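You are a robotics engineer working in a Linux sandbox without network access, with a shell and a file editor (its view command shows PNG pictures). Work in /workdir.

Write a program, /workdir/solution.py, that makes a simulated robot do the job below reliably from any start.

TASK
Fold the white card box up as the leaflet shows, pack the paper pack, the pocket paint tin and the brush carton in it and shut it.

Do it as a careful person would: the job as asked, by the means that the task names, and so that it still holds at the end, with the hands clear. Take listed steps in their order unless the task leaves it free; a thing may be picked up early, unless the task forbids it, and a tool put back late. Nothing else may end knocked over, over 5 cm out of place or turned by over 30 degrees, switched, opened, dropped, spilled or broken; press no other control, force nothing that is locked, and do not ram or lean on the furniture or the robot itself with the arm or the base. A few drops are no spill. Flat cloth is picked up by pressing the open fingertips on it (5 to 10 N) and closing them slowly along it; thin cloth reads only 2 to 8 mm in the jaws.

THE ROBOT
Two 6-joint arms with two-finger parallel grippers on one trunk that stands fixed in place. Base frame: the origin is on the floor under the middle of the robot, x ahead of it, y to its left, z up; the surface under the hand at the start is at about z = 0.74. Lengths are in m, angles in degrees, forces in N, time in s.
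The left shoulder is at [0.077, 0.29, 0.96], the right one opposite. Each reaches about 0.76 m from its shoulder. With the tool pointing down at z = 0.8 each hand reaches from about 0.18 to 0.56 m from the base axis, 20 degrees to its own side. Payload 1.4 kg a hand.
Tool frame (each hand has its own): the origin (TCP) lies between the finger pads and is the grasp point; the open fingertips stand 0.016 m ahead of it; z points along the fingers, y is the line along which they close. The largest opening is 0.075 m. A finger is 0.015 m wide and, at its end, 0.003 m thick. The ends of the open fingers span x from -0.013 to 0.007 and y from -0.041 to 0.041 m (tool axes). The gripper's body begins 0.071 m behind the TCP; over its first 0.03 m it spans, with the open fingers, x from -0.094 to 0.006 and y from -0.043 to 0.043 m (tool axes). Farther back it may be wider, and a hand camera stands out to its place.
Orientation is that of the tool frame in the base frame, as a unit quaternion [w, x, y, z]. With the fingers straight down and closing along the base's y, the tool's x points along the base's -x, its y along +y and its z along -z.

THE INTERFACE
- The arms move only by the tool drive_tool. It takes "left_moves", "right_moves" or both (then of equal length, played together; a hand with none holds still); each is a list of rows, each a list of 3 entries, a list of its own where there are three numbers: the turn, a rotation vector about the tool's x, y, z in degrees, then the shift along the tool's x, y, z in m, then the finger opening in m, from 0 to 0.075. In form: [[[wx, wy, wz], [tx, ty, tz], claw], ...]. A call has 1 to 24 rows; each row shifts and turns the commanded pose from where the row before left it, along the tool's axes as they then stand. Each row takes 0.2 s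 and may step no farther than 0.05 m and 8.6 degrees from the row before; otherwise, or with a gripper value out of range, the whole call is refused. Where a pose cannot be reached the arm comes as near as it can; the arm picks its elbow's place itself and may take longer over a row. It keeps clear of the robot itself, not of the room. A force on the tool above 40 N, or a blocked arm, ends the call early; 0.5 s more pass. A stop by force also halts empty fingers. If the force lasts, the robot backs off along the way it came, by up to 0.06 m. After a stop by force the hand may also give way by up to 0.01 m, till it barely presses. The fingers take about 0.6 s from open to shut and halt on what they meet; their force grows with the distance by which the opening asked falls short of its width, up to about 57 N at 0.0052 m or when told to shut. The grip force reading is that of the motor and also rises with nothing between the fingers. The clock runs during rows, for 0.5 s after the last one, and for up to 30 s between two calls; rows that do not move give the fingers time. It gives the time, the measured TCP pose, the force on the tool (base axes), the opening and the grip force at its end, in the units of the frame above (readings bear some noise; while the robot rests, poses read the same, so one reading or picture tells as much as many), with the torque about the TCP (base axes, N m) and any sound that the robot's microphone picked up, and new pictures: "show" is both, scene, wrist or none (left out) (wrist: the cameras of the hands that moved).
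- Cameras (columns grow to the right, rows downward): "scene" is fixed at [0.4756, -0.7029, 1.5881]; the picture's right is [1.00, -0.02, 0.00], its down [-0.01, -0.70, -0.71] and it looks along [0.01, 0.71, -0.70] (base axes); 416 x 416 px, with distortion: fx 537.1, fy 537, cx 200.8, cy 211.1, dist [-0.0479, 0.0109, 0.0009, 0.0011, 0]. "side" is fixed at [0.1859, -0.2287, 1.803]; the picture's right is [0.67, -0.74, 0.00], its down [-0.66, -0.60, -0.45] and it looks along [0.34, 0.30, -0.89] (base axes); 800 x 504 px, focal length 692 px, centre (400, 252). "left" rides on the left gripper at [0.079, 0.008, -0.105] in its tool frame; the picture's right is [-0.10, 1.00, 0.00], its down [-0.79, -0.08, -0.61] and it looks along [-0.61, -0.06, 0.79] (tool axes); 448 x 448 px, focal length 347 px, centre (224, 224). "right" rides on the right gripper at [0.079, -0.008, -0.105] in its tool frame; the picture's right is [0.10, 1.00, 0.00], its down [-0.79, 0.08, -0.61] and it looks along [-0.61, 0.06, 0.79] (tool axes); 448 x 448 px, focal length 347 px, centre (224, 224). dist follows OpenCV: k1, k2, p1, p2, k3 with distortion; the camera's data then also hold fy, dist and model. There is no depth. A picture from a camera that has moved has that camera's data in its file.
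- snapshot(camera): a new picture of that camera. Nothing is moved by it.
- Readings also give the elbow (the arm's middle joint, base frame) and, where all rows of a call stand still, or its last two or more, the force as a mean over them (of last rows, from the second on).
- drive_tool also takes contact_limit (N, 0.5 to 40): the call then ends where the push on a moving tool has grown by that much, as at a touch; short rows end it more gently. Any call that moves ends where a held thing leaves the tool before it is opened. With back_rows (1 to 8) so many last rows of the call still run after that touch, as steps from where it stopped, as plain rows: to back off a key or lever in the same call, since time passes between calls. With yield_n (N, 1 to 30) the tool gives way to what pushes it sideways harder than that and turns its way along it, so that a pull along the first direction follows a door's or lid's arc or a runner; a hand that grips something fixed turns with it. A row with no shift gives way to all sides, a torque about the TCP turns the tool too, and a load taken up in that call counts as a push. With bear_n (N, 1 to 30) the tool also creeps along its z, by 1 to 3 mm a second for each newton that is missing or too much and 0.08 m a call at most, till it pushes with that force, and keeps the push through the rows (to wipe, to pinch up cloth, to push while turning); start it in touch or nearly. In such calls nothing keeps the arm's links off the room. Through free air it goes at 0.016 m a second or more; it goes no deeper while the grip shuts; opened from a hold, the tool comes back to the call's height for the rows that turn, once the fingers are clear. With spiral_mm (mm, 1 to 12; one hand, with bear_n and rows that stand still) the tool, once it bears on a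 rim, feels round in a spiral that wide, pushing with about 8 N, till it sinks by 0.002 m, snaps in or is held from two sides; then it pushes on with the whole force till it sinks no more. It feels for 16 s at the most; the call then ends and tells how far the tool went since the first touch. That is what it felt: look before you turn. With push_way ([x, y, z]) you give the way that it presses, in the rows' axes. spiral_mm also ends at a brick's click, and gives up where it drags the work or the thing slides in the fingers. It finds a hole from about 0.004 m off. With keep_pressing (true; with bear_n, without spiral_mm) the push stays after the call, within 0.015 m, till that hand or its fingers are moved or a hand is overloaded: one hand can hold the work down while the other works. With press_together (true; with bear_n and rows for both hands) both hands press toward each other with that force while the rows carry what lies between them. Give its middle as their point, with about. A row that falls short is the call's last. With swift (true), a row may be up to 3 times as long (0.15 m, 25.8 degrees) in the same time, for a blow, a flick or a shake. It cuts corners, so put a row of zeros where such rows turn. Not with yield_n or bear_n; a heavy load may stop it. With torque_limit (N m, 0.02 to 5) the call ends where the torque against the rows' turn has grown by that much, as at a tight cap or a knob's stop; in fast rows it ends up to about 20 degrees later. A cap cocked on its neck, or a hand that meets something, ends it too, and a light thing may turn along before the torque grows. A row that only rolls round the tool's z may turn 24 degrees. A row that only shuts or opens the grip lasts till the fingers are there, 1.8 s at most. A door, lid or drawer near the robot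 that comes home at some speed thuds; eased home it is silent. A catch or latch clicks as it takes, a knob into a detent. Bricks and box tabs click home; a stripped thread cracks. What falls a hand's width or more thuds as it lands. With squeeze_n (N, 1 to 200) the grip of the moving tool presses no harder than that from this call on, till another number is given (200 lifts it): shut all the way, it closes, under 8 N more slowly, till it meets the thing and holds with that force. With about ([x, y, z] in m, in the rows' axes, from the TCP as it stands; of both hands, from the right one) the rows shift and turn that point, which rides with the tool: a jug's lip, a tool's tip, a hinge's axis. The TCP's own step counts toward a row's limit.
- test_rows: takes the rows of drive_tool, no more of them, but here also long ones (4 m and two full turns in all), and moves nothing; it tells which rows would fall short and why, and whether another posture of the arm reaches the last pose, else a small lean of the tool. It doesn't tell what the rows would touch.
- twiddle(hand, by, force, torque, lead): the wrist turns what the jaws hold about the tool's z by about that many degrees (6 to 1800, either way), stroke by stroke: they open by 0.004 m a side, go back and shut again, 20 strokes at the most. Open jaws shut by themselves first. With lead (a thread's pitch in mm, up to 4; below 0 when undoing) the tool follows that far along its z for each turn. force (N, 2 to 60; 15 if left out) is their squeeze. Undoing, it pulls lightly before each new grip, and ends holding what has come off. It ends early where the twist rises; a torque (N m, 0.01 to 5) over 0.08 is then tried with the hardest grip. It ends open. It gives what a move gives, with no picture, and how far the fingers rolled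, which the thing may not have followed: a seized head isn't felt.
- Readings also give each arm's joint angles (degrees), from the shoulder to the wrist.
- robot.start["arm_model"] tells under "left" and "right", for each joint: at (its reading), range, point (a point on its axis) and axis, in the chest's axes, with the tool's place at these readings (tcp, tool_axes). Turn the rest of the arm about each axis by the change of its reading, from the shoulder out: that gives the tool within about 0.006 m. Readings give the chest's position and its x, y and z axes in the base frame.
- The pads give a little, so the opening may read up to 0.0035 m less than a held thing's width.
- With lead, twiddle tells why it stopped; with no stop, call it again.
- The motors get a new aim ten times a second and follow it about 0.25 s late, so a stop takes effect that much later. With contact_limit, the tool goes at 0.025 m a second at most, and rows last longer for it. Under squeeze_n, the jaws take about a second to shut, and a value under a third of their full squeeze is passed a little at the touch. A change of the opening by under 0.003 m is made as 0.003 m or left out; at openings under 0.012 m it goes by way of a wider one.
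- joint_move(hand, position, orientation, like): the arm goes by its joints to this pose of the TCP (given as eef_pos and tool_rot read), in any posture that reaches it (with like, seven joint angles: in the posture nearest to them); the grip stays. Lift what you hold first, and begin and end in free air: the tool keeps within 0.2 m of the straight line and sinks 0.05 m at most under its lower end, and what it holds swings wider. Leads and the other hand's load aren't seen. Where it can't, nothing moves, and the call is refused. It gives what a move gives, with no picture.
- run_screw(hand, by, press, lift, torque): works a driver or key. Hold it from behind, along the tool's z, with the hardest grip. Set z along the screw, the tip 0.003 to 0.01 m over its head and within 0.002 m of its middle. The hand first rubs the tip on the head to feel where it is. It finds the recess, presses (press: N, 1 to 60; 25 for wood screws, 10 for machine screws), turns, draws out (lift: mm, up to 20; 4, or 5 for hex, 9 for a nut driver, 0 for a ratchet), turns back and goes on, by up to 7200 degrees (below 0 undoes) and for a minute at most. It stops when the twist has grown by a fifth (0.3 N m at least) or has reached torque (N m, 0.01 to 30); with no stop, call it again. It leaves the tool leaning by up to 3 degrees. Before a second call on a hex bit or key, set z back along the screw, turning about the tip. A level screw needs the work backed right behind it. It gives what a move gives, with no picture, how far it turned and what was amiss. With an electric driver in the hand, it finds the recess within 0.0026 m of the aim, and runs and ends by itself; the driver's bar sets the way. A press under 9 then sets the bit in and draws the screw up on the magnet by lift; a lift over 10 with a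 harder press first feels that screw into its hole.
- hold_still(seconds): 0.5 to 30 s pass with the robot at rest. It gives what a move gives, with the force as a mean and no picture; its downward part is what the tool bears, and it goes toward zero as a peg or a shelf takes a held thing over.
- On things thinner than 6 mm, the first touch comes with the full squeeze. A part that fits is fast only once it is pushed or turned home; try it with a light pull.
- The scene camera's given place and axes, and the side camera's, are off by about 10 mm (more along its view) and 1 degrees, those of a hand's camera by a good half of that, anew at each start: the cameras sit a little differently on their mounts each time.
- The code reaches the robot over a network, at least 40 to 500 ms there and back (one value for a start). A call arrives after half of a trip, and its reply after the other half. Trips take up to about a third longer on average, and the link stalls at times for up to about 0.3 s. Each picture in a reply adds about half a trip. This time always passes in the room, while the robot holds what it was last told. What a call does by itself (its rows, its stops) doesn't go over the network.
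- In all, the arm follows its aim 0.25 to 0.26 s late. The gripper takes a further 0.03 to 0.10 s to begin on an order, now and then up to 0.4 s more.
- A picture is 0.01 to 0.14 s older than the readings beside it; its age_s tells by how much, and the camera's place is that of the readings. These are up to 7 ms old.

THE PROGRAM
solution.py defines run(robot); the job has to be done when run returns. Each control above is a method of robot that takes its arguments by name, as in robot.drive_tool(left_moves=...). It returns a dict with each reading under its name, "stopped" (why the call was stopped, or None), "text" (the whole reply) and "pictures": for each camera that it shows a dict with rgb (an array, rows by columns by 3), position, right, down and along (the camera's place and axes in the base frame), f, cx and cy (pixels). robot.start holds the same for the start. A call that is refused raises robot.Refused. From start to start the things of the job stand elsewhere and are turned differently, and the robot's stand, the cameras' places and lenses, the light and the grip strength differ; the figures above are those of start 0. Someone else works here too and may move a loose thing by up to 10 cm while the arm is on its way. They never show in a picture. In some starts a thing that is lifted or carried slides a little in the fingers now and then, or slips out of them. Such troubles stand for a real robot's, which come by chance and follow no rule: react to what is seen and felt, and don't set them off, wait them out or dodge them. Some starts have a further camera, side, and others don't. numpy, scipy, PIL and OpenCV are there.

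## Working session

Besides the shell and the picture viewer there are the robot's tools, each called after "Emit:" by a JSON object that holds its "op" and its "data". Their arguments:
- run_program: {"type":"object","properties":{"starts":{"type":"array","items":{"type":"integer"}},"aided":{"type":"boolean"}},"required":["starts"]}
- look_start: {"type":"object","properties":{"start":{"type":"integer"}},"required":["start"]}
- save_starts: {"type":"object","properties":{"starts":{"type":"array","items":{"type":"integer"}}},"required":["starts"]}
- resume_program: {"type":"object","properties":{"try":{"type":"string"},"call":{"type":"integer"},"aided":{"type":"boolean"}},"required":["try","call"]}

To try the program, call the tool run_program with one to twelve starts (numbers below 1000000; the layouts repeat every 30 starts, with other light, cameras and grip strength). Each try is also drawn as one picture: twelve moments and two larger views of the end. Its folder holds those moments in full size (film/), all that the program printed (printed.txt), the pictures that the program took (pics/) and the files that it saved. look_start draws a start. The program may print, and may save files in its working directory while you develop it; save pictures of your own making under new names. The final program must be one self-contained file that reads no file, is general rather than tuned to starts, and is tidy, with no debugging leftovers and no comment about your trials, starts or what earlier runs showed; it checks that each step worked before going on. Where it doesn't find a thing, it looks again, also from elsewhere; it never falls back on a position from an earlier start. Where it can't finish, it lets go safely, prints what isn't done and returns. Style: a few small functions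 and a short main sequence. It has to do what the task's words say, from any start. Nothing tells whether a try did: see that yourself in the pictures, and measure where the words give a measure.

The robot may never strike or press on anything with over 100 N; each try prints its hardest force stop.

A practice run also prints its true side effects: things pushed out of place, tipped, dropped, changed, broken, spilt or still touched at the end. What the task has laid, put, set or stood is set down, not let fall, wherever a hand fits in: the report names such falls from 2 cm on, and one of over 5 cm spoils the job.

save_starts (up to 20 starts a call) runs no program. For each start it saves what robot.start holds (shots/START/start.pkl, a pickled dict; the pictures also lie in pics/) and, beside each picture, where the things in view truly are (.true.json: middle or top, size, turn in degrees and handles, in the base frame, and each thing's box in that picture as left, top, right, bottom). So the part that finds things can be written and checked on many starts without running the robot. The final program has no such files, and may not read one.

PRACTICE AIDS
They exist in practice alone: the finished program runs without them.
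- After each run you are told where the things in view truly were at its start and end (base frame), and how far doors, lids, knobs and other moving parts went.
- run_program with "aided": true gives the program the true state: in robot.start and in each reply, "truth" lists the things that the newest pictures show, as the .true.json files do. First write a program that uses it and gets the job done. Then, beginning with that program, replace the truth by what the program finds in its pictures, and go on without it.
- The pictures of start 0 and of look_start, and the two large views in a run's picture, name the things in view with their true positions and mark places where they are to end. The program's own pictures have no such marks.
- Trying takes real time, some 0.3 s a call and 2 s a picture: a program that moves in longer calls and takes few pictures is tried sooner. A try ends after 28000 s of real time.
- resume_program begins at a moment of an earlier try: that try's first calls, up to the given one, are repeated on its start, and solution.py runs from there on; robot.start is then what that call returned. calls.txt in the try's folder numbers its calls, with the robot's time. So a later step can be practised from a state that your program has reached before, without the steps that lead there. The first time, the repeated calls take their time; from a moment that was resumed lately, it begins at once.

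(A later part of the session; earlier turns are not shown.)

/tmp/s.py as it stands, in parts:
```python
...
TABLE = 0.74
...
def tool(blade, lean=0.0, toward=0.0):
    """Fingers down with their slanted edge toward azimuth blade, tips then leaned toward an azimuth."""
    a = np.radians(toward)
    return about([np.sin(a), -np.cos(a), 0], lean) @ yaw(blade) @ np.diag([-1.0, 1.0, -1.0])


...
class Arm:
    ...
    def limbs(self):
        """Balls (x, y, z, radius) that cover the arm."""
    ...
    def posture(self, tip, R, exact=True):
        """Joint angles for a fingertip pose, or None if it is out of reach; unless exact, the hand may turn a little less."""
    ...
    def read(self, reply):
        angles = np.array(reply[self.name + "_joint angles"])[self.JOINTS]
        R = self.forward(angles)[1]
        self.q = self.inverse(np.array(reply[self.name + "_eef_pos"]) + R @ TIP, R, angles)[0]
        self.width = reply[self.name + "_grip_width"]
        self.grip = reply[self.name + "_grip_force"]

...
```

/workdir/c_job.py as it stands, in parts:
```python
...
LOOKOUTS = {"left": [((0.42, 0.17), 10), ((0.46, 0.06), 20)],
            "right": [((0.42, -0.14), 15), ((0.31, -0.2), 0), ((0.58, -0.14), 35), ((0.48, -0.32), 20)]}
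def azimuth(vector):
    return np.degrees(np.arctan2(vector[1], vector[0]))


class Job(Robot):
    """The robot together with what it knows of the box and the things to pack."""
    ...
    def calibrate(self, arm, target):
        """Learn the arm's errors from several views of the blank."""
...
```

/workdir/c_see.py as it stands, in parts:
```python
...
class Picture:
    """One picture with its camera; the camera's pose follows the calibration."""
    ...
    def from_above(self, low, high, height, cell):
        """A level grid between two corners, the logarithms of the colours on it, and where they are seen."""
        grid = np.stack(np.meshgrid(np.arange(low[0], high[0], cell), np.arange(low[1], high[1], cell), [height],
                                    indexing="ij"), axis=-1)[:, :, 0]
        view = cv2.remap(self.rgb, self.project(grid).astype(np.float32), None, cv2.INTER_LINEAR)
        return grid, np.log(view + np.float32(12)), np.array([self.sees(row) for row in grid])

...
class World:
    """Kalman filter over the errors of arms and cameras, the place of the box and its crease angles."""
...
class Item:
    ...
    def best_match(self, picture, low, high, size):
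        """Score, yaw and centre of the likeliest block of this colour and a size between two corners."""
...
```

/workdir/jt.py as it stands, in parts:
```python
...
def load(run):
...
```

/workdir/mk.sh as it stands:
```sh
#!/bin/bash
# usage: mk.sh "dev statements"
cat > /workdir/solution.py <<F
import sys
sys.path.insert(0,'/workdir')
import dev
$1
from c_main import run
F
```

View /tmp/a.png

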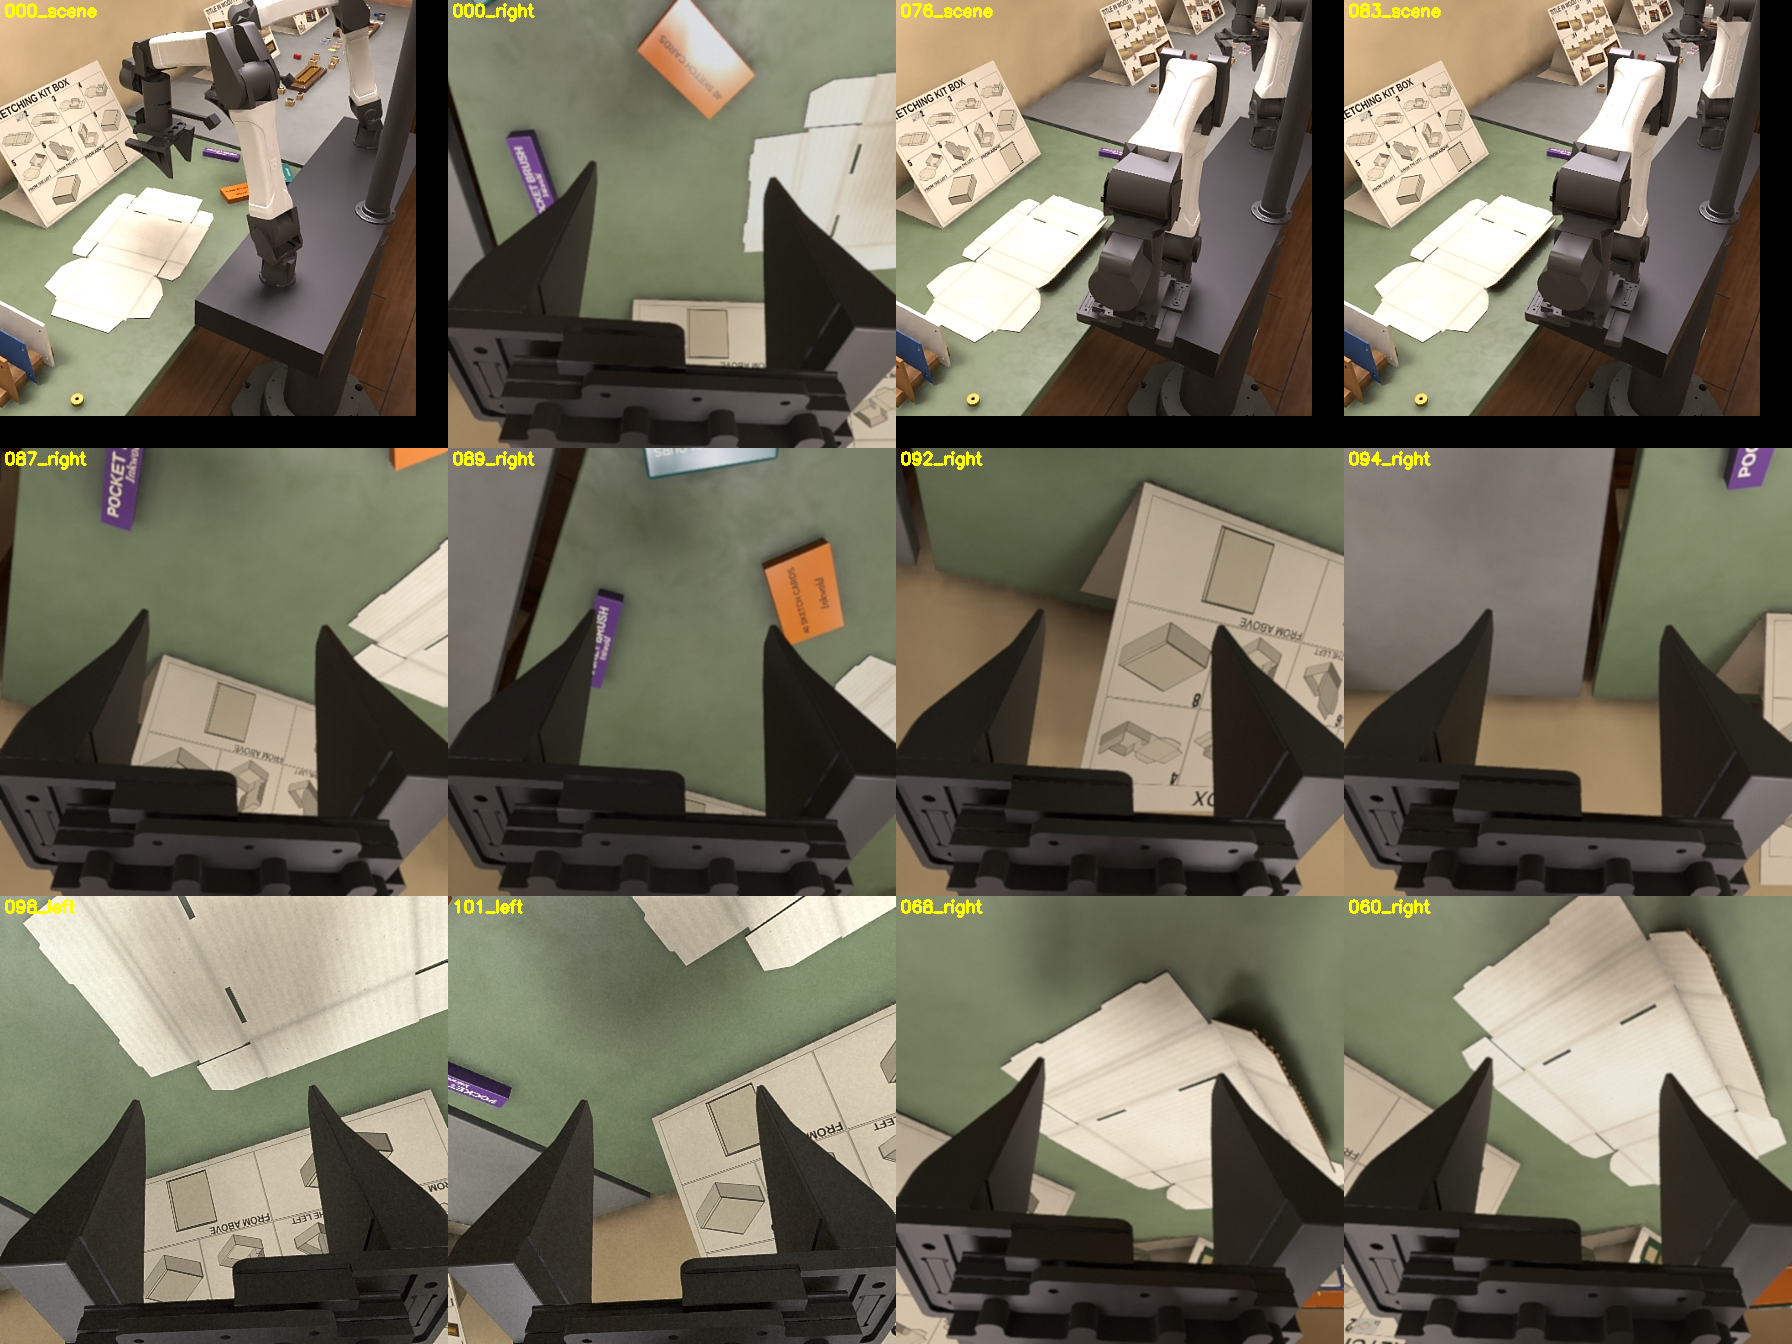

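View /tmp/b.png

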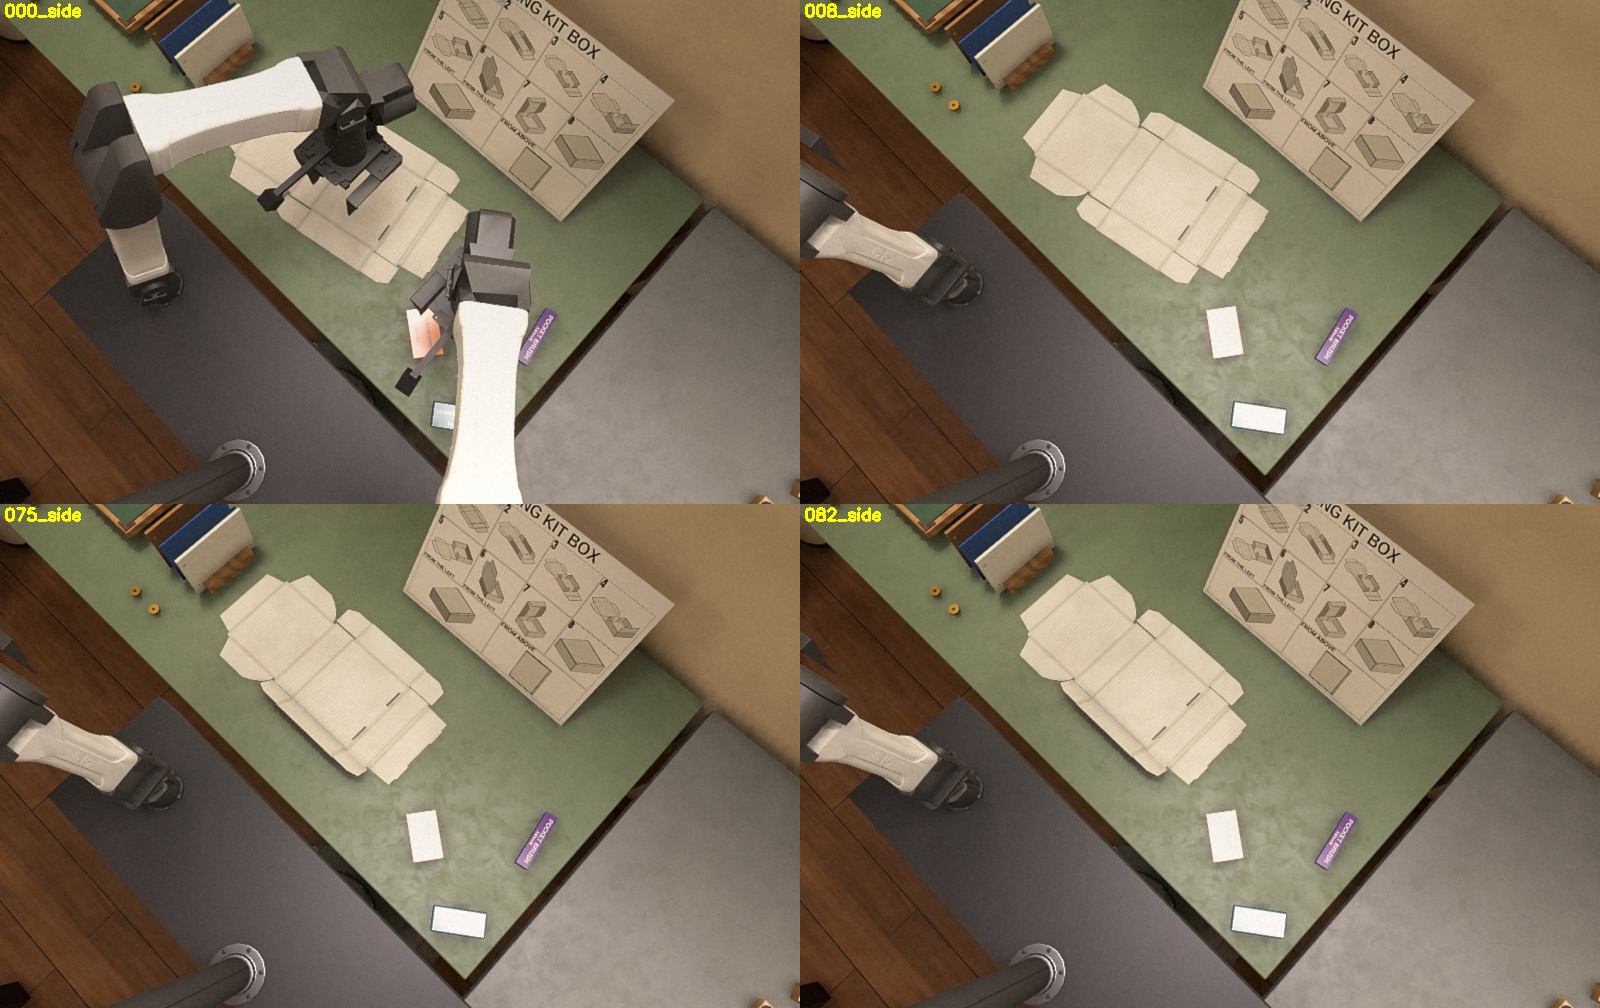

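```bash
cd /workdir && cat c_job.py
```

```text
from c_see import *

# ---------------------------------------------------------------- moving about and looking

PARK = {"left": (0.20, 0.47, 0.97), "right": (0.20, -0.47, 0.97)}
LOOKOUTS = {"left": [((0.42, 0.17), 10), ((0.46, 0.06), 20)],
            "right": [((0.42, -0.14), 15), ((0.31, -0.2), 0), ((0.58, -0.14), 35), ((0.48, -0.32), 20)]}


def azimuth(vector):
    return np.degrees(np.arctan2(vector[1], vector[0]))


class Job(Robot):
    """The robot together with what it knows of the box and the things to pack."""

    def __init__(self, link):
        super().__init__(link)
        self.world = World(self)
        self.fixed = ["side", "scene"] if "side" in link.start["pictures"] else ["scene"]
        self.place, self.gap, self.calibrated = None, None, []
        self.items = [Item("paper pack", (88, 55, 16), (8, 42, 0.33), (-22, 35, 0)),
                      Item("paint tin", (95, 45, 18), (150, 205, 0.2), (-22, -27, 0)),
                      Item("brush carton", (110, 24, 17), (245, 325, 0.15), (52, 4, -90))]

    @property
    def box(self):
        return self.world.box

    def picture(self, name):
        picture = Picture(name, self.link.snapshot(camera=name)["pictures"][name], self)
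        picture.calibrate(self.world.state[World.PARTS[name]])
        return picture

    def rise(self, arm, height):
        tip, R = arm.goal
        if tip[2] < TABLE + height - 0.003:
            self.move(arm, np.r_[tip[:2], TABLE + height], R)

    def travel(self, arm, tip, R, opening=None, height=0.1):
        """Go to a pose by way of free air."""
        self.rise(arm, height)
        above = np.r_[tip[:2], max(tip[2], TABLE + height)]
        q = arm.posture(above, R, exact=False)
        if q is None or not self.swing(arm, q, opening):
            raise Failed(f"the {arm.name} hand cannot get there")
        if tip[2] < above[2] - 0.001:
            self.move(arm, tip, R)

    def park(self, arm, height=0.08):
        tip = np.array(PARK[arm.name])
        if np.linalg.norm(arm.goal[0] - tip) > 0.04:
            self.travel(arm, tip, tool(azimuth(tip - arm.points[0])), OPEN, height)

    def stand_clear(self):
        """Let go of everything and take both hands away."""
        for arm in self.arms:
            for move in (lambda: self.follow({arm: [(None, None, min(arm.width + 0.012, OPEN), FREE)] * 4}, squeeze_n=200),
                         lambda: self.rise(arm, 0.04), lambda: self.rise(arm, 0.1), lambda: self.park(arm, 0)):
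                with contextlib.suppress(Failed, self.link.Refused):
                    move()

    def overview(self):
        """Pictures from the fixed cameras, for which the parked left arm turns out of their way."""
        self.stand_clear()
        arm, parked = self.left, self.left.aim
        if np.linalg.norm(arm.goal[0] - PARK["left"]) < 0.04:
            self.swing(arm, np.r_[100 * arm.axes[0, 2], parked[1:]])
        pictures = [self.picture(name) for name in self.fixed]
        self.swing(arm, parked)
        return pictures

    def lookouts(self, names):
        """Pictures from the hands' cameras, each from another place high over the table."""
        for name in names:
            arm, other = self.arms if name == "left" else self.arms[::-1]
            for point, lean in LOOKOUTS[name]:
                ahead = azimuth(point - arm.points[0][:2])
                self.park(other)
                self.travel(arm, np.r_[point, TABLE + 0.17], tool(ahead, lean, ahead), OPEN, 0.08)
                yield self.picture(name)

    def calibrate(self, arm, target):
        """Learn the arm's errors from several views of the blank."""
        if arm.name in self.calibrated:
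            return
        ahead, reach = azimuth(target - arm.points[0]), np.clip(np.linalg.norm((target - arm.points[0])[:2]), 0.36, 0.54)
        pictures = []
        for farther, height, roll, lean, aside in ((-0.06, 0.17, 0, 5, 0), (0.0, 0.13, 70, 15, 30),
                                                   (0.02, 0.1, -70, 15, -30), (-0.1, 0.1, 0, 20, 0)):
            tip = arm.points[0] * [1, 1, 0] + yaw(ahead) @ [reach + farther, 0, TABLE + height]
            self.travel(arm, tip, tool(ahead + roll, max(lean, 220 * (reach + farther - 0.41)), ahead + aside), OPEN)
            pictures.append(self.picture(arm.name))
            if not self.world.observe_arm(pictures[-1]):
                self.world.relocate([self.picture(name) for name in self.fixed], ())
                self.world.observe_arm(pictures[-1])
            dev.check(self, pictures[-1:], (), [1])
        self.world.observe_fingertips(pictures)
        self.calibrated.append(arm.name)

    def survey(self, arm, names=()):
        """Find the box again after it was handled, and the angle that some creases have kept."""
        world = self.world
        names = sorted({*names, *world.doubtful()}, key=NAMES.index)
        pictures = [self.picture(name) for name in (arm.name, self.fixed[0])] if arm else self.overview()
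        shares = world.relocate(pictures, names)
        if names:
            for k, name in enumerate(names):
                world.scan(pictures, name, names[k + 1:])
            shares = np.maximum(shares, [world.observe(picture) for picture in pictures])
        dev.check(self, pictures, names, shares)
        if not any(shares):
            raise Failed("the box is not to be seen")

    def pin(self, arm, point, R, push, way):
        """Hold the card down with the shut fingertips, which come in from the side."""
        self.travel(arm, point + 0.05 * UP - way, R, 0.0)
        hover = point + 0.012 * UP
        for tolerance in (0.018, 0.03):
            self.move(arm, hover, push=FREE, step=0.02)
            self.follow({arm: [(point - 0.003 * UP, R), (point, R, None, wrench(push))]}, step=0.008)
            miss = arm.pose[0] - point
            dev.say("pin miss", arm.name, np.round(1000 * miss, 1), self.reply[arm.name + '_ft_force'], np.round(arm.q, 1))
            if miss[2] > 0.008:
                break
            if np.linalg.norm(miss[:2]) < tolerance:
                if dev.spoil('pin'): point = point + miss[2] * UP; continue
                return
            point = point + miss[2] * UP             # a hand that meets the card lower than reckoned drifts aside
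        raise Failed(f"the {arm.name} hand cannot hold the box down")

    def unpin(self, arm, way):
        tip = arm.goal[0]
        self.retreat(arm, [(None, None, None, FREE), (tip + 0.015 * UP,), (tip + 0.07 * UP - way,)])
```

```bash
cd /workdir && cat replay350.py; cat c_main.py; sed -n 1,110p c_see.py; ls shots | wc -l
```

```text
import sys,pickle,json,cv2,numpy as np
import dev
from c_main import *
from mont import mont
start=pickle.load(open('shots/350/start.pkl','rb'))
class L:
    Refused=KeyError
L.start=start
def replay(run):
    bot=Job(L);w=bot.world;out=[]
    mounts={n:Picture(n,start['pictures'][n],bot).given for n in('left','right')}
    def pic(name,seed=None):
        d=json.load(open(f'runs/{run}_start350/pics/{name}.json'));d['rgb']=cv2.imread(f'runs/{run}_start350/pics/{name}.png')[...,::-1];n=name[4:]
        if n in mounts:
            a=getattr(bot,n);R=squared([d['right'],d['down'],d['along']]).T@mounts[n][0]
            q0=pickle.load(open(f'runs/151_start350/see_{seed:03d}.pkl','rb'))[0][0].q
            a.q,m=a.inverse(np.array(d['position'])-R@mounts[n][1],R,q0)
        p=Picture(n,d,bot);p.calibrate(w.state[World.PARTS[n]]);return p
    _,x,P,*_=pickle.load(open('runs/151_start350/see_044.pkl','rb'));w.cover=P;w.publish(x)
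    print(run,w.relocate([pic('055_left',44),pic('056_side')],()),w.state[w.PLACE])
    ps=[]
    for name,seed in(('061_right',47),('063_right',49),('066_right',51),('068_right',53)):
        ps.append(pic(name,seed));s=w.observe(ps[-1]);print(name,round(s,2),w.state[w.PLACE].round(),bot.right.error[[0,1,2,3,4,5,12,13,14,15,16,17,18,19,20]].round(1));out.append(dev.draw(w,ps[-1]))
    print(fingertips(ps).ravel());w.observe_fingertips(ps);print(bot.right.error[[0,1,2,3,4,5,12,13,14,15,16,17,18,19,20]].round(1))
    for q in([38.8,49.4,97.2,-11.5,74.3,47.2],[39.5,49.5,100.5,-19.4,74.0,47.3]): print('tip',(1000*bot.right.true_pose(np.array(q))[0]).round())
    return out
mont(replay(150)+replay(152),'/tmp/c.png',4,0.9)
from c_lid import *

# ---------------------------------------------------------------- the job


def begin(bot):
    """Find the blank and the gap to the next table, and choose where to work."""
    pictures = bot.overview()
    if not bot.world.find_blank(pictures) and not any(bot.world.find_blank([view]) for view in bot.lookouts(("left", "right"))):
        raise Failed("the blank is not to be seen")
    bot.calibrate(bot.left, bot.box.at(0, 30))
    for picture in pictures:
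        picture.calibrate(bot.world.state[World.PARTS[picture.name]])
    near, right = table_corner(pictures)
    bot.place = np.array([np.clip(1000 * near + 82, 408, 422), 197, -1])
    bot.gap = np.linspace([0.2, right - 0.01, TABLE], [0.8, right - 0.01, TABLE], 40)
    dev.say('edge', near, right, bot.place)


def clear_table(bot):
    set_box(bot, [bot.place[0], np.clip(1000 * bot.box.centre[1] + 30, bot.place[1], 290), 0], (20, 40, 6))
    bot.park(bot.left)
    bot.calibrate(bot.right, bot.box.at(0, -130))
    make_room(bot)


def fold_front(bot):
    roll_front(bot)
    seat_front(bot)


def attempt(bot, step, *arguments):
    """Do a step, starting it afresh if it fails; False if it cannot be done."""
    for again in range(3):
        if again and dev.ONCE: break
        try:
            if again and bot.place is not None:
                bot.survey(None)
            if step not in (begin, clear_table, shut, press_home):
                set_box(bot, bot.place)
            step(bot, *arguments)
            return True
        except (Failed, bot.link.Refused) as trouble:
            print("Trouble:", trouble)
            bot.stand_clear()
    return False


def run(robot):
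    robot = dev.Link(robot)
    bot = Job(robot)
    steps = [("find the blank", begin), ("make room for folding", clear_table),
             *[(f"fold the {name}", fold_panel, bot.left, name, 76, 145) for name in ("right side", "left side")],
             *[(f"fold the {name} ear", fold_ear, f"{name} ear", angle)
               for name, angle in (("left back", 92), ("right back", 92), ("right front", 86), ("left front", 86))],
             ("crease the inner wall", fold_inner), ("roll in the front wall", fold_front), ("fold the wings and flap", fold_lid),
             *[(f"pack the {item.name}", pack, item) for item in bot.items], ("shut the box", shut),
             ("press the front edge home", press_home)]
    steps = dev.resume(bot, steps)
    for done, (_, *step) in enumerate(steps):
        dev.stage(bot, _)
        if not attempt(bot, *step):
            print("Not done:", ", ".join(name for name, *_ in steps[done:]))
            return
    print("The box is folded, packed and shut.")
from c_box import *

# ---------------------------------------------------------------- pictures

APEX = np.array([[0.004, -0.0392, 0.0], [0.004, 0.0392, 0.0]])    # corners of the open fingers, from TIP


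class Picture:
    """One picture with its camera; the camera's pose follows the calibration."""

    def __init__(self, name, data, robot):
        self.name, self.rgb = name, np.asarray(data["rgb"])
        self.focal = np.array([data["f"], data.get("fy", data["f"])])
        self.middle = np.array([data["cx"], data["cy"]]) - 0.5
        self.dist = np.zeros(5) if data.get("dist") is None else np.array(data["dist"], float)
        self.given = squared([data["right"], data["down"], data["along"]]), np.array(data["position"], float)
        self.axes, self.position = self.given
        self.arm = getattr(robot, name, None)
        self.limbs = np.concatenate([arm.limbs() for arm in robot.arms if arm is not self.arm])
        logs = np.log(cv2.GaussianBlur(self.rgb.astype(np.float32), (0, 0), 0.6) + 12)
        self.white = logs.mean(2) - 1.5 * np.maximum(0, cv2.blur(logs[..., 1] - logs[..., 0], (2, 2)))
        self.hidden = np.zeros(self.white.shape, bool)
        if self.arm:
            self.q, self.load = self.arm.q, self.arm.load(self.arm.q)
            tip, R = self.arm.forward(self.q)[:2]
            self.given = self.given[0] @ R, R.T @ (self.given[1] - tip)
            self.hidden = self.gripper()

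    def gripper(self):
        """Pixels that the hand's own gripper covers: a wedge below each fingertip, and the lowest rows."""
        self.axes, self.position = self.mount(self.arm.error[-6:])
        (rows, columns), share = np.indices(self.white.shape), self.arm.width / OPEN
        hidden = rows > 360
        for side, (column, row) in zip((-1, 1), self.project(APEX * [1, share, 1])):
            out, below = side * (columns - column), rows - row + 12
            hidden |= (below > 0) & (out > -13 - 0.08 * below) & (out < 11 + (0.6 + 0.45 * share) * below)
        return hidden

    def mount(self, error):
        """The camera's axes and place with their errors (a turn in degrees and a shift in mm, in its own axes)."""
        axes, position = self.given
        return turn(np.radians(error[:3])).T @ axes, position + axes.T @ error[3:] / 1000

    def calibrate(self, error):
        """Set the camera's pose; gives its turn and shift per unit of each error."""
        axes, position = self.mount(error[-6:])
        spins, shifts = np.zeros((0, 3)), np.zeros((0, 3))
        if self.arm:
            tip, R, points, joints = self.arm.forward(self.q + self.arm.bend(self.load, error))
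            axes, position = axes @ R.T, tip + R @ position
            rates = np.radians(np.r_[np.eye(6), np.eye(6), np.eye(6)[1:4] * self.load[:, None]])
            spins, shifts = rates @ joints, rates @ cross(joints, position - points)
        self.axes, self.position = axes, position
        return np.r_[spins, np.radians(axes), np.zeros((3, 3))], np.r_[shifts, np.zeros((3, 3)), axes / 1000]

    def project(self, points):
        local = (points - self.position) @ self.axes.T
        flat = np.clip(local[..., :2] / np.maximum(local[..., 2:], 0.01), -2, 2)
        (k1, k2, p1, p2, k3), x, y = self.dist, flat[..., 0], flat[..., 1]
        r2 = x * x + y * y
        flat = flat * (1 + r2 * (k1 + r2 * (k2 + r2 * k3)))[..., None] + np.stack(
            [2 * p1 * x * y + p2 * (r2 + 2 * x * x), p1 * (r2 + 2 * y * y) + 2 * p2 * x * y], axis=-1)
        return flat * self.focal + self.middle

    def slopes(self, points):
        """Pixels per metre that the points move."""
        return np.stack([self.project(points + 1e-4 * e) - self.project(points - 1e-4 * e)
                         for e in np.eye(3)], axis=-1) / 2e-4

    def sees(self, points):
        """Which points lie in the picture and behind no arm."""
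        pixels = np.rint(self.project(points)).astype(int)
        rays = points - self.position
        depth = np.linalg.norm(rays, axis=1)
        seen = np.all((pixels > 3) & (pixels < np.array(self.white.shape[::-1]) - 4), axis=1)
        seen &= rays @ self.axes[2] > 0.6 * depth
        seen[seen] = ~self.hidden[pixels[seen, 1], pixels[seen, 0]]
        balls = self.limbs[:, :3] - self.position
        along = (rays / depth[:, None]) @ balls.T
        blocked = (np.sum(balls ** 2, axis=1) - along ** 2 < self.limbs[:, 3] ** 2) & (along > 0)
        return seen & ~np.any(blocked & (along < depth[:, None] + 0.02), axis=1)

    def from_above(self, low, high, height, cell):
        """A level grid between two corners, the logarithms of the colours on it, and where they are seen."""
        grid = np.stack(np.meshgrid(np.arange(low[0], high[0], cell), np.arange(low[1], high[1], cell), [height],
                                    indexing="ij"), axis=-1)[:, :, 0]
        view = cv2.remap(self.rgb, self.project(grid).astype(np.float32), None, cv2.INTER_LINEAR)
        return grid, np.log(view + np.float32(12)), np.array([self.sees(row) for row in grid])

    def gradient(self, blur):
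        """Directions of the picture's edges, of unit length where they are distinct."""
        smooth = cv2.GaussianBlur(self.white, (0, 0), blur)
        slope = np.dstack([cv2.Sobel(smooth, -1, 1, 0), cv2.Sobel(smooth, -1, 0, 1)]) / 8
        size = np.linalg.norm(slope, axis=2, keepdims=True)
        return slope / np.maximum(size, 0.1 / blur) * ~self.hidden[..., None]

    def normals(self, points, along):
        """Pixels of edge points, and the edges' outward normals there."""
        pixels = self.project(points)
        tangent = self.project(points + 1e-4 * along) - pixels
        return pixels, tangent[:, ::-1] * [-1, 1] / np.linalg.norm(tangent, axis=1, keepdims=True)

    def nearest_edges(self, pixels, normals, free, reach):
        """How far along its normal each point has an edge, and whether it has one."""
        steps = np.arange(-reach - 1.5, reach + 1.6, 0.5)
        values = 0
        for side in (-1.2, 0, 1.2):
            spots = (pixels + side * normals[:, ::-1] * [1, -1])[:, None] + steps[:, None] * normals[:, None]
            values = values + map_coordinates(self.white, [spots[..., 1], spots[..., 0]], order=1, mode="nearest") / 3
        values = np.exp(values)
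31
```

```bash
cd /workdir && ls shots; cat > cover.py <<'E'
import sys,pickle,json,cv2,glob,numpy as np
import dev
from c_main import *
import c_job
start=pickle.load(open('shots/4/start.pkl','rb'))
class L:
    Refused=KeyError
L.start=start
bot=Job(L);w=bot.world
cell=0.004
low,high=(0.14,-0.45),(0.88,0.55)
def cover(name,point,lean,h=0.17):
    arm=getattr(bot,name);q0=arm.q
    p=Picture(name,start['pictures'][name],bot)
    ahead=azimuth(point-arm.points[0][:2])
    q=arm.posture(np.r_[point,TABLE+h],tool(ahead,lean,ahead),exact=False)
    ex=arm.posture(np.r_[point,TABLE+h],tool(ahead,lean,ahead))
    print(name,point,lean,None if q is None else q.round(),ex is not None)
    p.q=q;p.load=arm.load(q);p.limbs=p.limbs[:1]*0;p.calibrate(w.state[World.PARTS[name]])
    grid,view,seen=p.from_above(low,high,TABLE+0.018,cell)
    return grid,cv2.blur(seen.astype(np.float32),(19,19),borderType=cv2.BORDER_REPLICATE)>0.75,seen
def show(looks,out):
    ims=[];tot=0
    for name in looks:
        for point,lean in looks[name]:
            grid,c,seen=cover(name,np.array(point),lean);tot=tot+c.astype(int);ims.append(np.dstack([seen*100+c*100]*3).astype(np.uint8))
    ims.append(np.array([(0,0,90),(0,160,200),(0,160,0),(0,220,0),(100,255,100),(200,255,200)]+[(255,255,255)]*5,np.uint8)[tot])
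    for k in range(len(ims)):
        im=np.ascontiguousarray(ims[k])
        cv2.rectangle(im,(int((-0.3-low[1])/cell),int((0.2-low[0])/cell)),(300,int((0.8-low[0])/cell)),(255,0,0))
        for x,y in pts: cv2.circle(im,(int((y-low[1])/cell),int((x-low[0])/cell)),1,(255,0,255),-1)
        ims[k]=cv2.resize(im[::-1,::-1],None,fx=1.7,fy=1.7)
    while len(ims)%4: ims.append(ims[0]*0)
    cv2.imwrite(out,np.vstack([np.hstack(ims[i:i+4]) for i in range(0,len(ims),4)]))
pts=[]
for s in range(30):
    seenn={}
    for f in glob.glob(f'shots/{s}/**/*.true.json',recursive=True):
        d=json.load(open(f))
        for t in (d if isinstance(d,list) else d.get('things',[])):
            if any(k in t['name'] for k in('paper pack','paint tin','brush')): seenn[t['name']]=t.get('middle') or t.get('top')
    pts+=[v[:2] for v in seenn.values()]
pts=np.array(pts)
if __name__=='__main__':
    print(len(pts),pts.min(0),pts.max(0))
    show(LOOKOUTS,'/tmp/a.png')
E
python3 cover.py
```

```text
0
1
10
11
12
13
14
15
16
17
18
19
2
20
21
22
23
24
25
26
27
28
29
3
350
4
5
6
7
8
9Traceback (most recent call last):
  File "/workdir/cover.py", line 42, in <module>
    pts+=[v[:2] for v in seenn.values()]
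          ~^^^^
TypeError: 'NoneType' object is not subscriptable
```

```bash
cd /workdir && f=$(find shots/4 -name '*side*.true.json' | head -1); python3 -c "
import json;d=json.load(open('$f'));print(type(d));
for t in (d if isinstance(d,list) else d.get('things')):
    if 'tin' in t['name'] or 'brush' in t['name']: print(t)"
```

```text
<class 'dict'>
{'name': 'pocket paint tin', 'centre': [0.247, -0.206, 0.749], 'size': [0.095, 0.045, 0.018], 'yaw': -55.0, 'tilt': 0, 'foot_top_z': [0.74, 0.758], 'box': [367, 51, 424, 94]}
{'name': 'brush carton', 'centre': [0.45, -0.212, 0.748], 'size': [0.11, 0.024, 0.017], 'yaw': -170.0, 'tilt': 0, 'foot_top_z': [0.74, 0.757], 'box': [268, 96, 325, 145]}
```

```bash
cd /workdir && sed -i "s/t.get('middle') or t.get('top')/t['centre']/" cover.py && python3 cover.py
```

```text
90 [ 0.246 -0.277] [0.771 0.052]
left [0.42 0.17] 10 [20. 25. 85. 60. 90. -0.] True
left [0.46 0.06] 20 [31. 35. 72. 54. 90. -0.] True
right [ 0.42 -0.14] 15 [24. 23. 89. 53. 90.  0.] True
right [ 0.31 -0.2 ] 0 [ 22.  11. 105.  64.  90.   0.] True
right [ 0.58 -0.14] 35 [17. 38. 70. 36. 90.  0.] True
right [ 0.48 -0.32] 20 [-3. 24. 88. 48. 90.  0.] True
```

View /tmp/a.png

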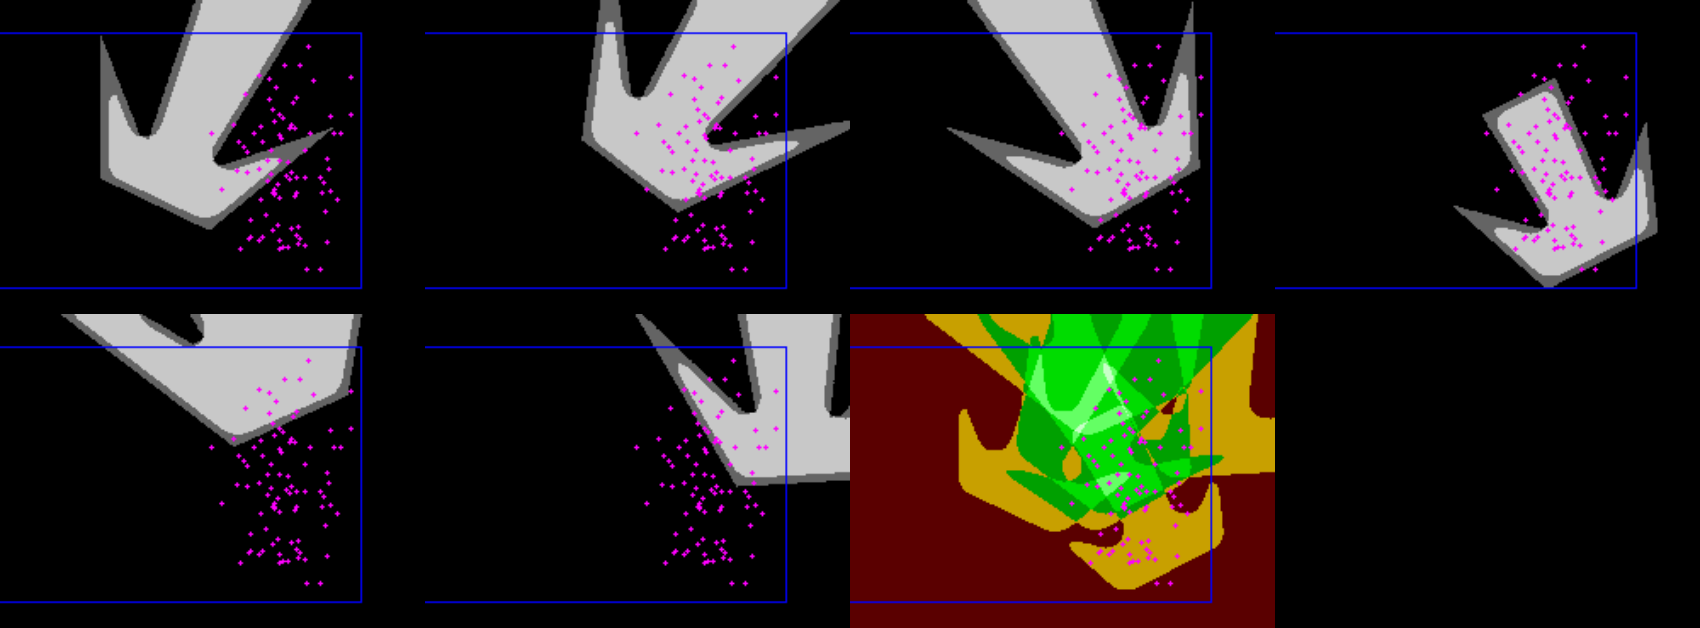

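```bash
cd /workdir && python3 - <<'E'
from cover import *
looks={"left":LOOKOUTS["left"],"right":LOOKOUTS["right"]+[((0.27,-0.23),-12),((0.28,-0.1),-10),((0.36,-0.01),0),((0.37,-0.27),0)]}
show(looks,'/tmp/a.png')
print(bot.right.__dict__.keys())
E
grep -n "def posture" -A28 c_arm.py; grep -n "def swing" -A30 c_arm.py
```

```text
left [0.42 0.17] 10 [20. 25. 85. 60. 90. -0.] True
left [0.46 0.06] 20 [31. 35. 72. 54. 90. -0.] True
right [ 0.42 -0.14] 15 [24. 23. 89. 53. 90.  0.] True
right [ 0.31 -0.2 ] 0 [ 22.  11. 105.  64.  90.   0.] True
right [ 0.58 -0.14] 35 [17. 38. 70. 36. 90.  0.] True
right [ 0.48 -0.32] 20 [-3. 24. 88. 48. 90.  0.] True
right [ 0.27 -0.23] -12 [ 18.  12. 107.  73.  90.   0.] True
right [ 0.28 -0.1 ] -10 [42. 27. 87. 77. 90.  0.] True
right [ 0.36 -0.01] 0 [44. 47. 51. 82. 90.  0.] True
right [ 0.37 -0.27] 0 [ 6. 20. 94. 67. 90.  0.] True
dict_keys(['name', 'zero', 'low', 'high', 'points', 'axes', 'home', 'home_tip', 'error', 'q', 'width', 'grip', 'command', 'adrift', 'aim', 'heading', 'opening', 'push'])
162:    def posture(self, tip, R, exact=True):
163-        """Joint angles for a fingertip pose, or None if it is out of reach; unless exact, the hand may turn a little less."""
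164-        out = tip - 0.2 * R[:, 2] - self.points[0]
165-        seed = np.array([np.degrees(np.arctan2(out[1], out[0])) * self.axes[0, 2], 45, 90, 45, 90, 0.0])
166-        S = self.forward(seed)[1]
167-        seed[5] = np.clip(np.degrees(rotvec(S.T @ R) @ S.T @ self.forward(seed)[3][5]), -110, 110)
168-        q, miss = self.solve(tip, R, seed)
169-        if exact:
170-            return q if miss < 0.0005 and np.all((q > self.low + 2) & (q < self.high - 2)) else None
171-        q, miss = self.solve(tip, R, q, 0.02)
172-        return np.clip(q, self.low + 1, self.high - 1) if miss < 0.003 else None
173-
174-    def read(self, reply):
175-        angles = np.array(reply[self.name + "_joint angles"])[self.JOINTS]
176-        R = self.forward(angles)[1]
177-        self.q = self.inverse(np.array(reply[self.name + "_eef_pos"]) + R @ TIP, R, angles)[0]
178-        self.width = reply[self.name + "_grip_width"]
179-        self.grip = reply[self.name + "_grip_force"]
180-
181-    @property
182-    def pose(self):
183-        return self.true_pose(self.q)
184-
185-    @property
186-    def goal(self):
187-        return self.true_pose(self.aim)
188-
189-    def track(self, waypoints, step, swing):
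190-        """Joint angles, openings and pushes along straight lines through (tip, orientation, opening, push)."""
329:    def swing(self, arm, q, opening=None):
330-        """Go straight through the joint angles, in free air."""
331-        self.anchor(arm)
332-        path = np.linspace(arm.aim, q, 12)
333-        poses = [arm.forward(step)[:2] for step in path]
334-        count = 1 + int(11 * max(max(np.linalg.norm(b[0] - a[0]) / 0.04, np.linalg.norm(rotvec(a[1].T @ b[1])) / 0.125)
335-                                 for a, b in zip(poses, poses[1:])))
336-        opening = arm.opening if opening is None else opening
337-        steps = np.linspace(arm.aim, q, count + 1)[1:]
338-        return self.play({arm: eased(arm.aim, [(step, opening, FREE) for step in steps])})
```

View /tmp/a.png

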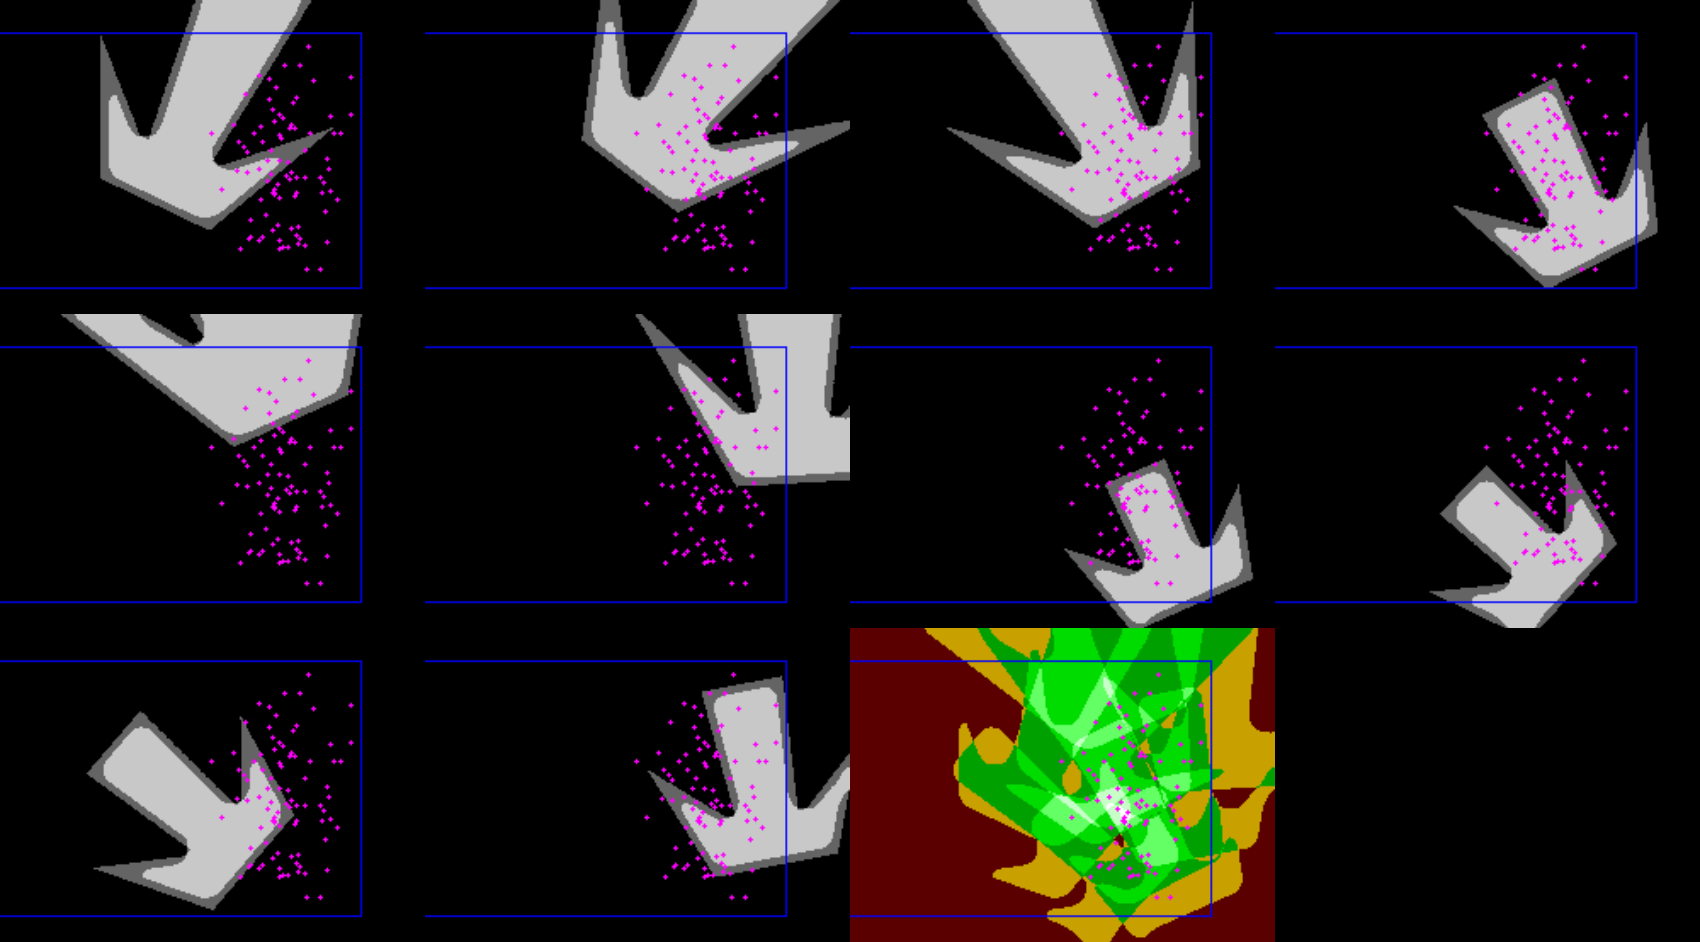

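```bash
cd /workdir && python3 - <<'E'
import re
s=open('c_job.py').read()
s=s.replace('''            "right": [((0.42, -0.14), 15), ((0.31, -0.2), 0), ((0.58, -0.14), 35), ((0.48, -0.32), 20)]}''','''            "right": [((0.42, -0.14), 15), ((0.31, -0.2), 0), ((0.58, -0.14), 35), ((0.48, -0.32), 20),
                      ((0.37, -0.27), 0), ((0.27, -0.23), -12), ((0.3, -0.12), -8)]}''')
open('c_job.py','w').write(s)
from cover import *
for n in ('082_side','008_side'):
    d=json.load(open(f'runs/160_start364/pics/{n}.json'));d['rgb']=cv2.imread(f'runs/160_start364/pics/{n}.png')[...,::-1]
    p=Picture('side',d,bot);p.limbs=p.limbs[:1]*0
    for it in bot.items: print(n,it.name,np.round(it.best_match(p,low,high,it.size),3))
E
./mk.sh "dev.UNTIL='fold the right side'"; grep -n "UNTIL" dev.py
```

```text
082_side paper pack [ 0.934 51.     0.328 -0.064  0.748]
082_side paint tin [  0.698 126.      0.26   -0.21    0.749]
082_side brush carton [ 1.693  9.     0.464 -0.216  0.748]
008_side paper pack [ 0.935 51.     0.328 -0.064  0.748]
008_side paint tin [  0.703 126.      0.26   -0.21    0.749]
008_side brush carton [ 1.687  9.     0.464 -0.216  0.748]
6:RESUME=None;ONCE=False;UNTIL=None;NOSIDE=False;note='';T0=time.time()
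44:    if UNTIL: steps=steps[:[UNTIL in n for n in names].index(True)+1]+[('stop',lambda bot:None)]
```

Emit:
{"op": "run_program", "data": {"starts": [364]}}

```text
start 364: the program ran to its end; ended at 303 s after 150 calls; force stops 0; side effects: none; picture: runs/161_start364/film.png
truly, at the start (base frame, m): white card box middle [0.435, 0.203, 0.741], turned 10.0 degrees; paper pack middle [0.315, -0.061, 0.748], turned -128.0 degrees; white card box inside top [0.435, 0.205, 0.743], turned 10.0 degrees; pocket paint tin middle [0.247, -0.206, 0.749], turned -55.0 degrees; brush carton middle [0.45, -0.212, 0.748], turned -170.0 degrees; white card box left side middle [0.325, 0.184, 0.741], turned to 0.0 degrees (shut 90.0, open 0.0); white card box left front ear middle [0.342, 0.083, 0.741], turned to -0.0 degrees (shut 90.0, open 0.0); white card box left back ear middle [0.309, 0.284, 0.741], turned to 0.0 degrees (shut 90.0, open 0.0); white card box front wall middle [0.452, 0.102, 0.741], turned to -0.0 degrees (shut 90.0, open 0.0); white card box back wall middle [0.419, 0.303, 0.741], turned to -0.0 degrees (shut 90.0, open 0.0); white card box wall top middle [0.457, 0.074, 0.741], turned to -0.0 degrees (shut 90.0, open 0.0); white card box inner wall middle [0.462, 0.047, 0.741], turned to 0.0 degrees (shut 90.0, open 0.0); white card box right side middle [0.546, 0.221, 0.741], turned to 0.0 degrees (shut 90.0, open 0.0); white card box left lid wing middle [0.302, 0.385, 0.741], turned to 0.0 degrees (shut 90.0, open 0.0); white card box right front ear middle [0.562, 0.12, 0.741], turned to -0.0 degrees (shut 90.0, open 0.0); white card box lid middle [0.403, 0.398, 0.741], turned to 0.0 degrees (shut 90.0, open 0.0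)
truly, at the end (base frame, m): white card box middle [0.407, 0.196, 0.742], turned -1.0 degrees; paper pack middle [0.446, -0.105, 0.748], turned 179.0 degrees; white card box inside top [0.407, 0.197, 0.743], turned -1.0 degrees; pocket paint tin middle [0.247, -0.206, 0.749], turned -55.0 degrees; brush carton middle [0.45, -0.212, 0.748], turned -170.0 degrees; white card box right side middle [0.498, 0.194, 0.766], turned to 80.1 degrees (shut 90.0, open 0.0); white card box right back ear middle [0.5, 0.295, 0.766], turned to 0.4 degrees (shut 90.0, open 0.0); white card box back wall middle [0.409, 0.297, 0.742], turned to 0.0 degrees (shut 90.0, open 0.0); white card box right front ear middle [0.496, 0.091, 0.766], turned to 0.4 degrees (shut 90.0, open 0.0); white card box left side middle [0.304, 0.198, 0.76], turned to 48.8 degrees (shut 90.0, open 0.0); white card box front wall middle [0.405, 0.094, 0.742], turned to 0.0 degrees (shut 90.0, open 0.0); white card box left back ear middle [0.306, 0.299, 0.76], turned to -0.0 degrees (shut 90.0, open 0.0); white card box wall top middle [0.405, 0.066, 0.742], turned to -0.0 degrees (shut 90.0, open 0.0); white card box lid middle [0.411, 0.394, 0.742], turned to -0.0 degrees (shut 90.0, open 0.0); white card box right lid wing middle [0.512, 0.395, 0.742], turned to 0.3 degrees (shut 90.0, open 0.0); white card box left front ear middle [0.302, 0.095, 0.76], turned to -0.1 degrees (shut 90.0, open 0.0)
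truly, parts that move: white card box left side turns from 90 (shut) to 0 (open) degrees: 0 at the start, 0 to 88.1 on the way, 48.8 at the end; white card box left front ear turns from 90 (shut) to 0 (open) degrees: -0 at the start, -0.1 to -0 on the way, -0.1 at the end; white card box left back ear turns from 90 (shut) to 0 (open) degrees: 0 at the start, 0 to 0 on the way, -0 at the end; white card box front wall turns from 90 (shut) to 0 (open) degrees: -0 at the start, -0 to 0.5 on the way, 0 at the end; white card box back wall turns from 90 (shut) to 0 (open) degrees: -0 at the start, -0.7 to 0.4 on the way, 0 at the end; white card box wall top turns from 90 (shut) to 0 (open) degrees: -0 at the start, -0 to -0 on the way, -0 at the end; white card box inner wall turns from 90 (shut) to 0 (open) degrees: 0 at the start, 0 to 0 on the way, 0 at the end; white card box right side turns from 90 (shut) to 0 (open) degrees: 0 at the start, 0 to 139.8 on the way, 80.1 at the end
```

```bash
cd /workdir && cat runs/161_start364/printed.txt | head -5; grep -n -i "item\|stage\|==\|tin\|pack" runs/161_start364/log.txt | head -20; ls runs/161_start364/pics/*right.png | xargs -n1 basename | tr '\n' ' '
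```

```text
1:== find the blank t=0 real=0 saved at 0
7:== make room for folding t=33 real=21 saved at 16
20:88 paper pack found 314 -58 54 score 1.91 
24:97 paper pack found 447 -97 0 score 1.90 
25:== fold the right side t=209 real=158 saved at 98
40:== stop t=302 real=257 saved at 150
41:The box is folded, packed and shut.
000_right.png 060_right.png 062_right.png 065_right.png 068_right.png 087_right.png 089_right.png 092_right.png 094_right.png 097_right.png 099_right.png 109_right.png 120_right.png 
```

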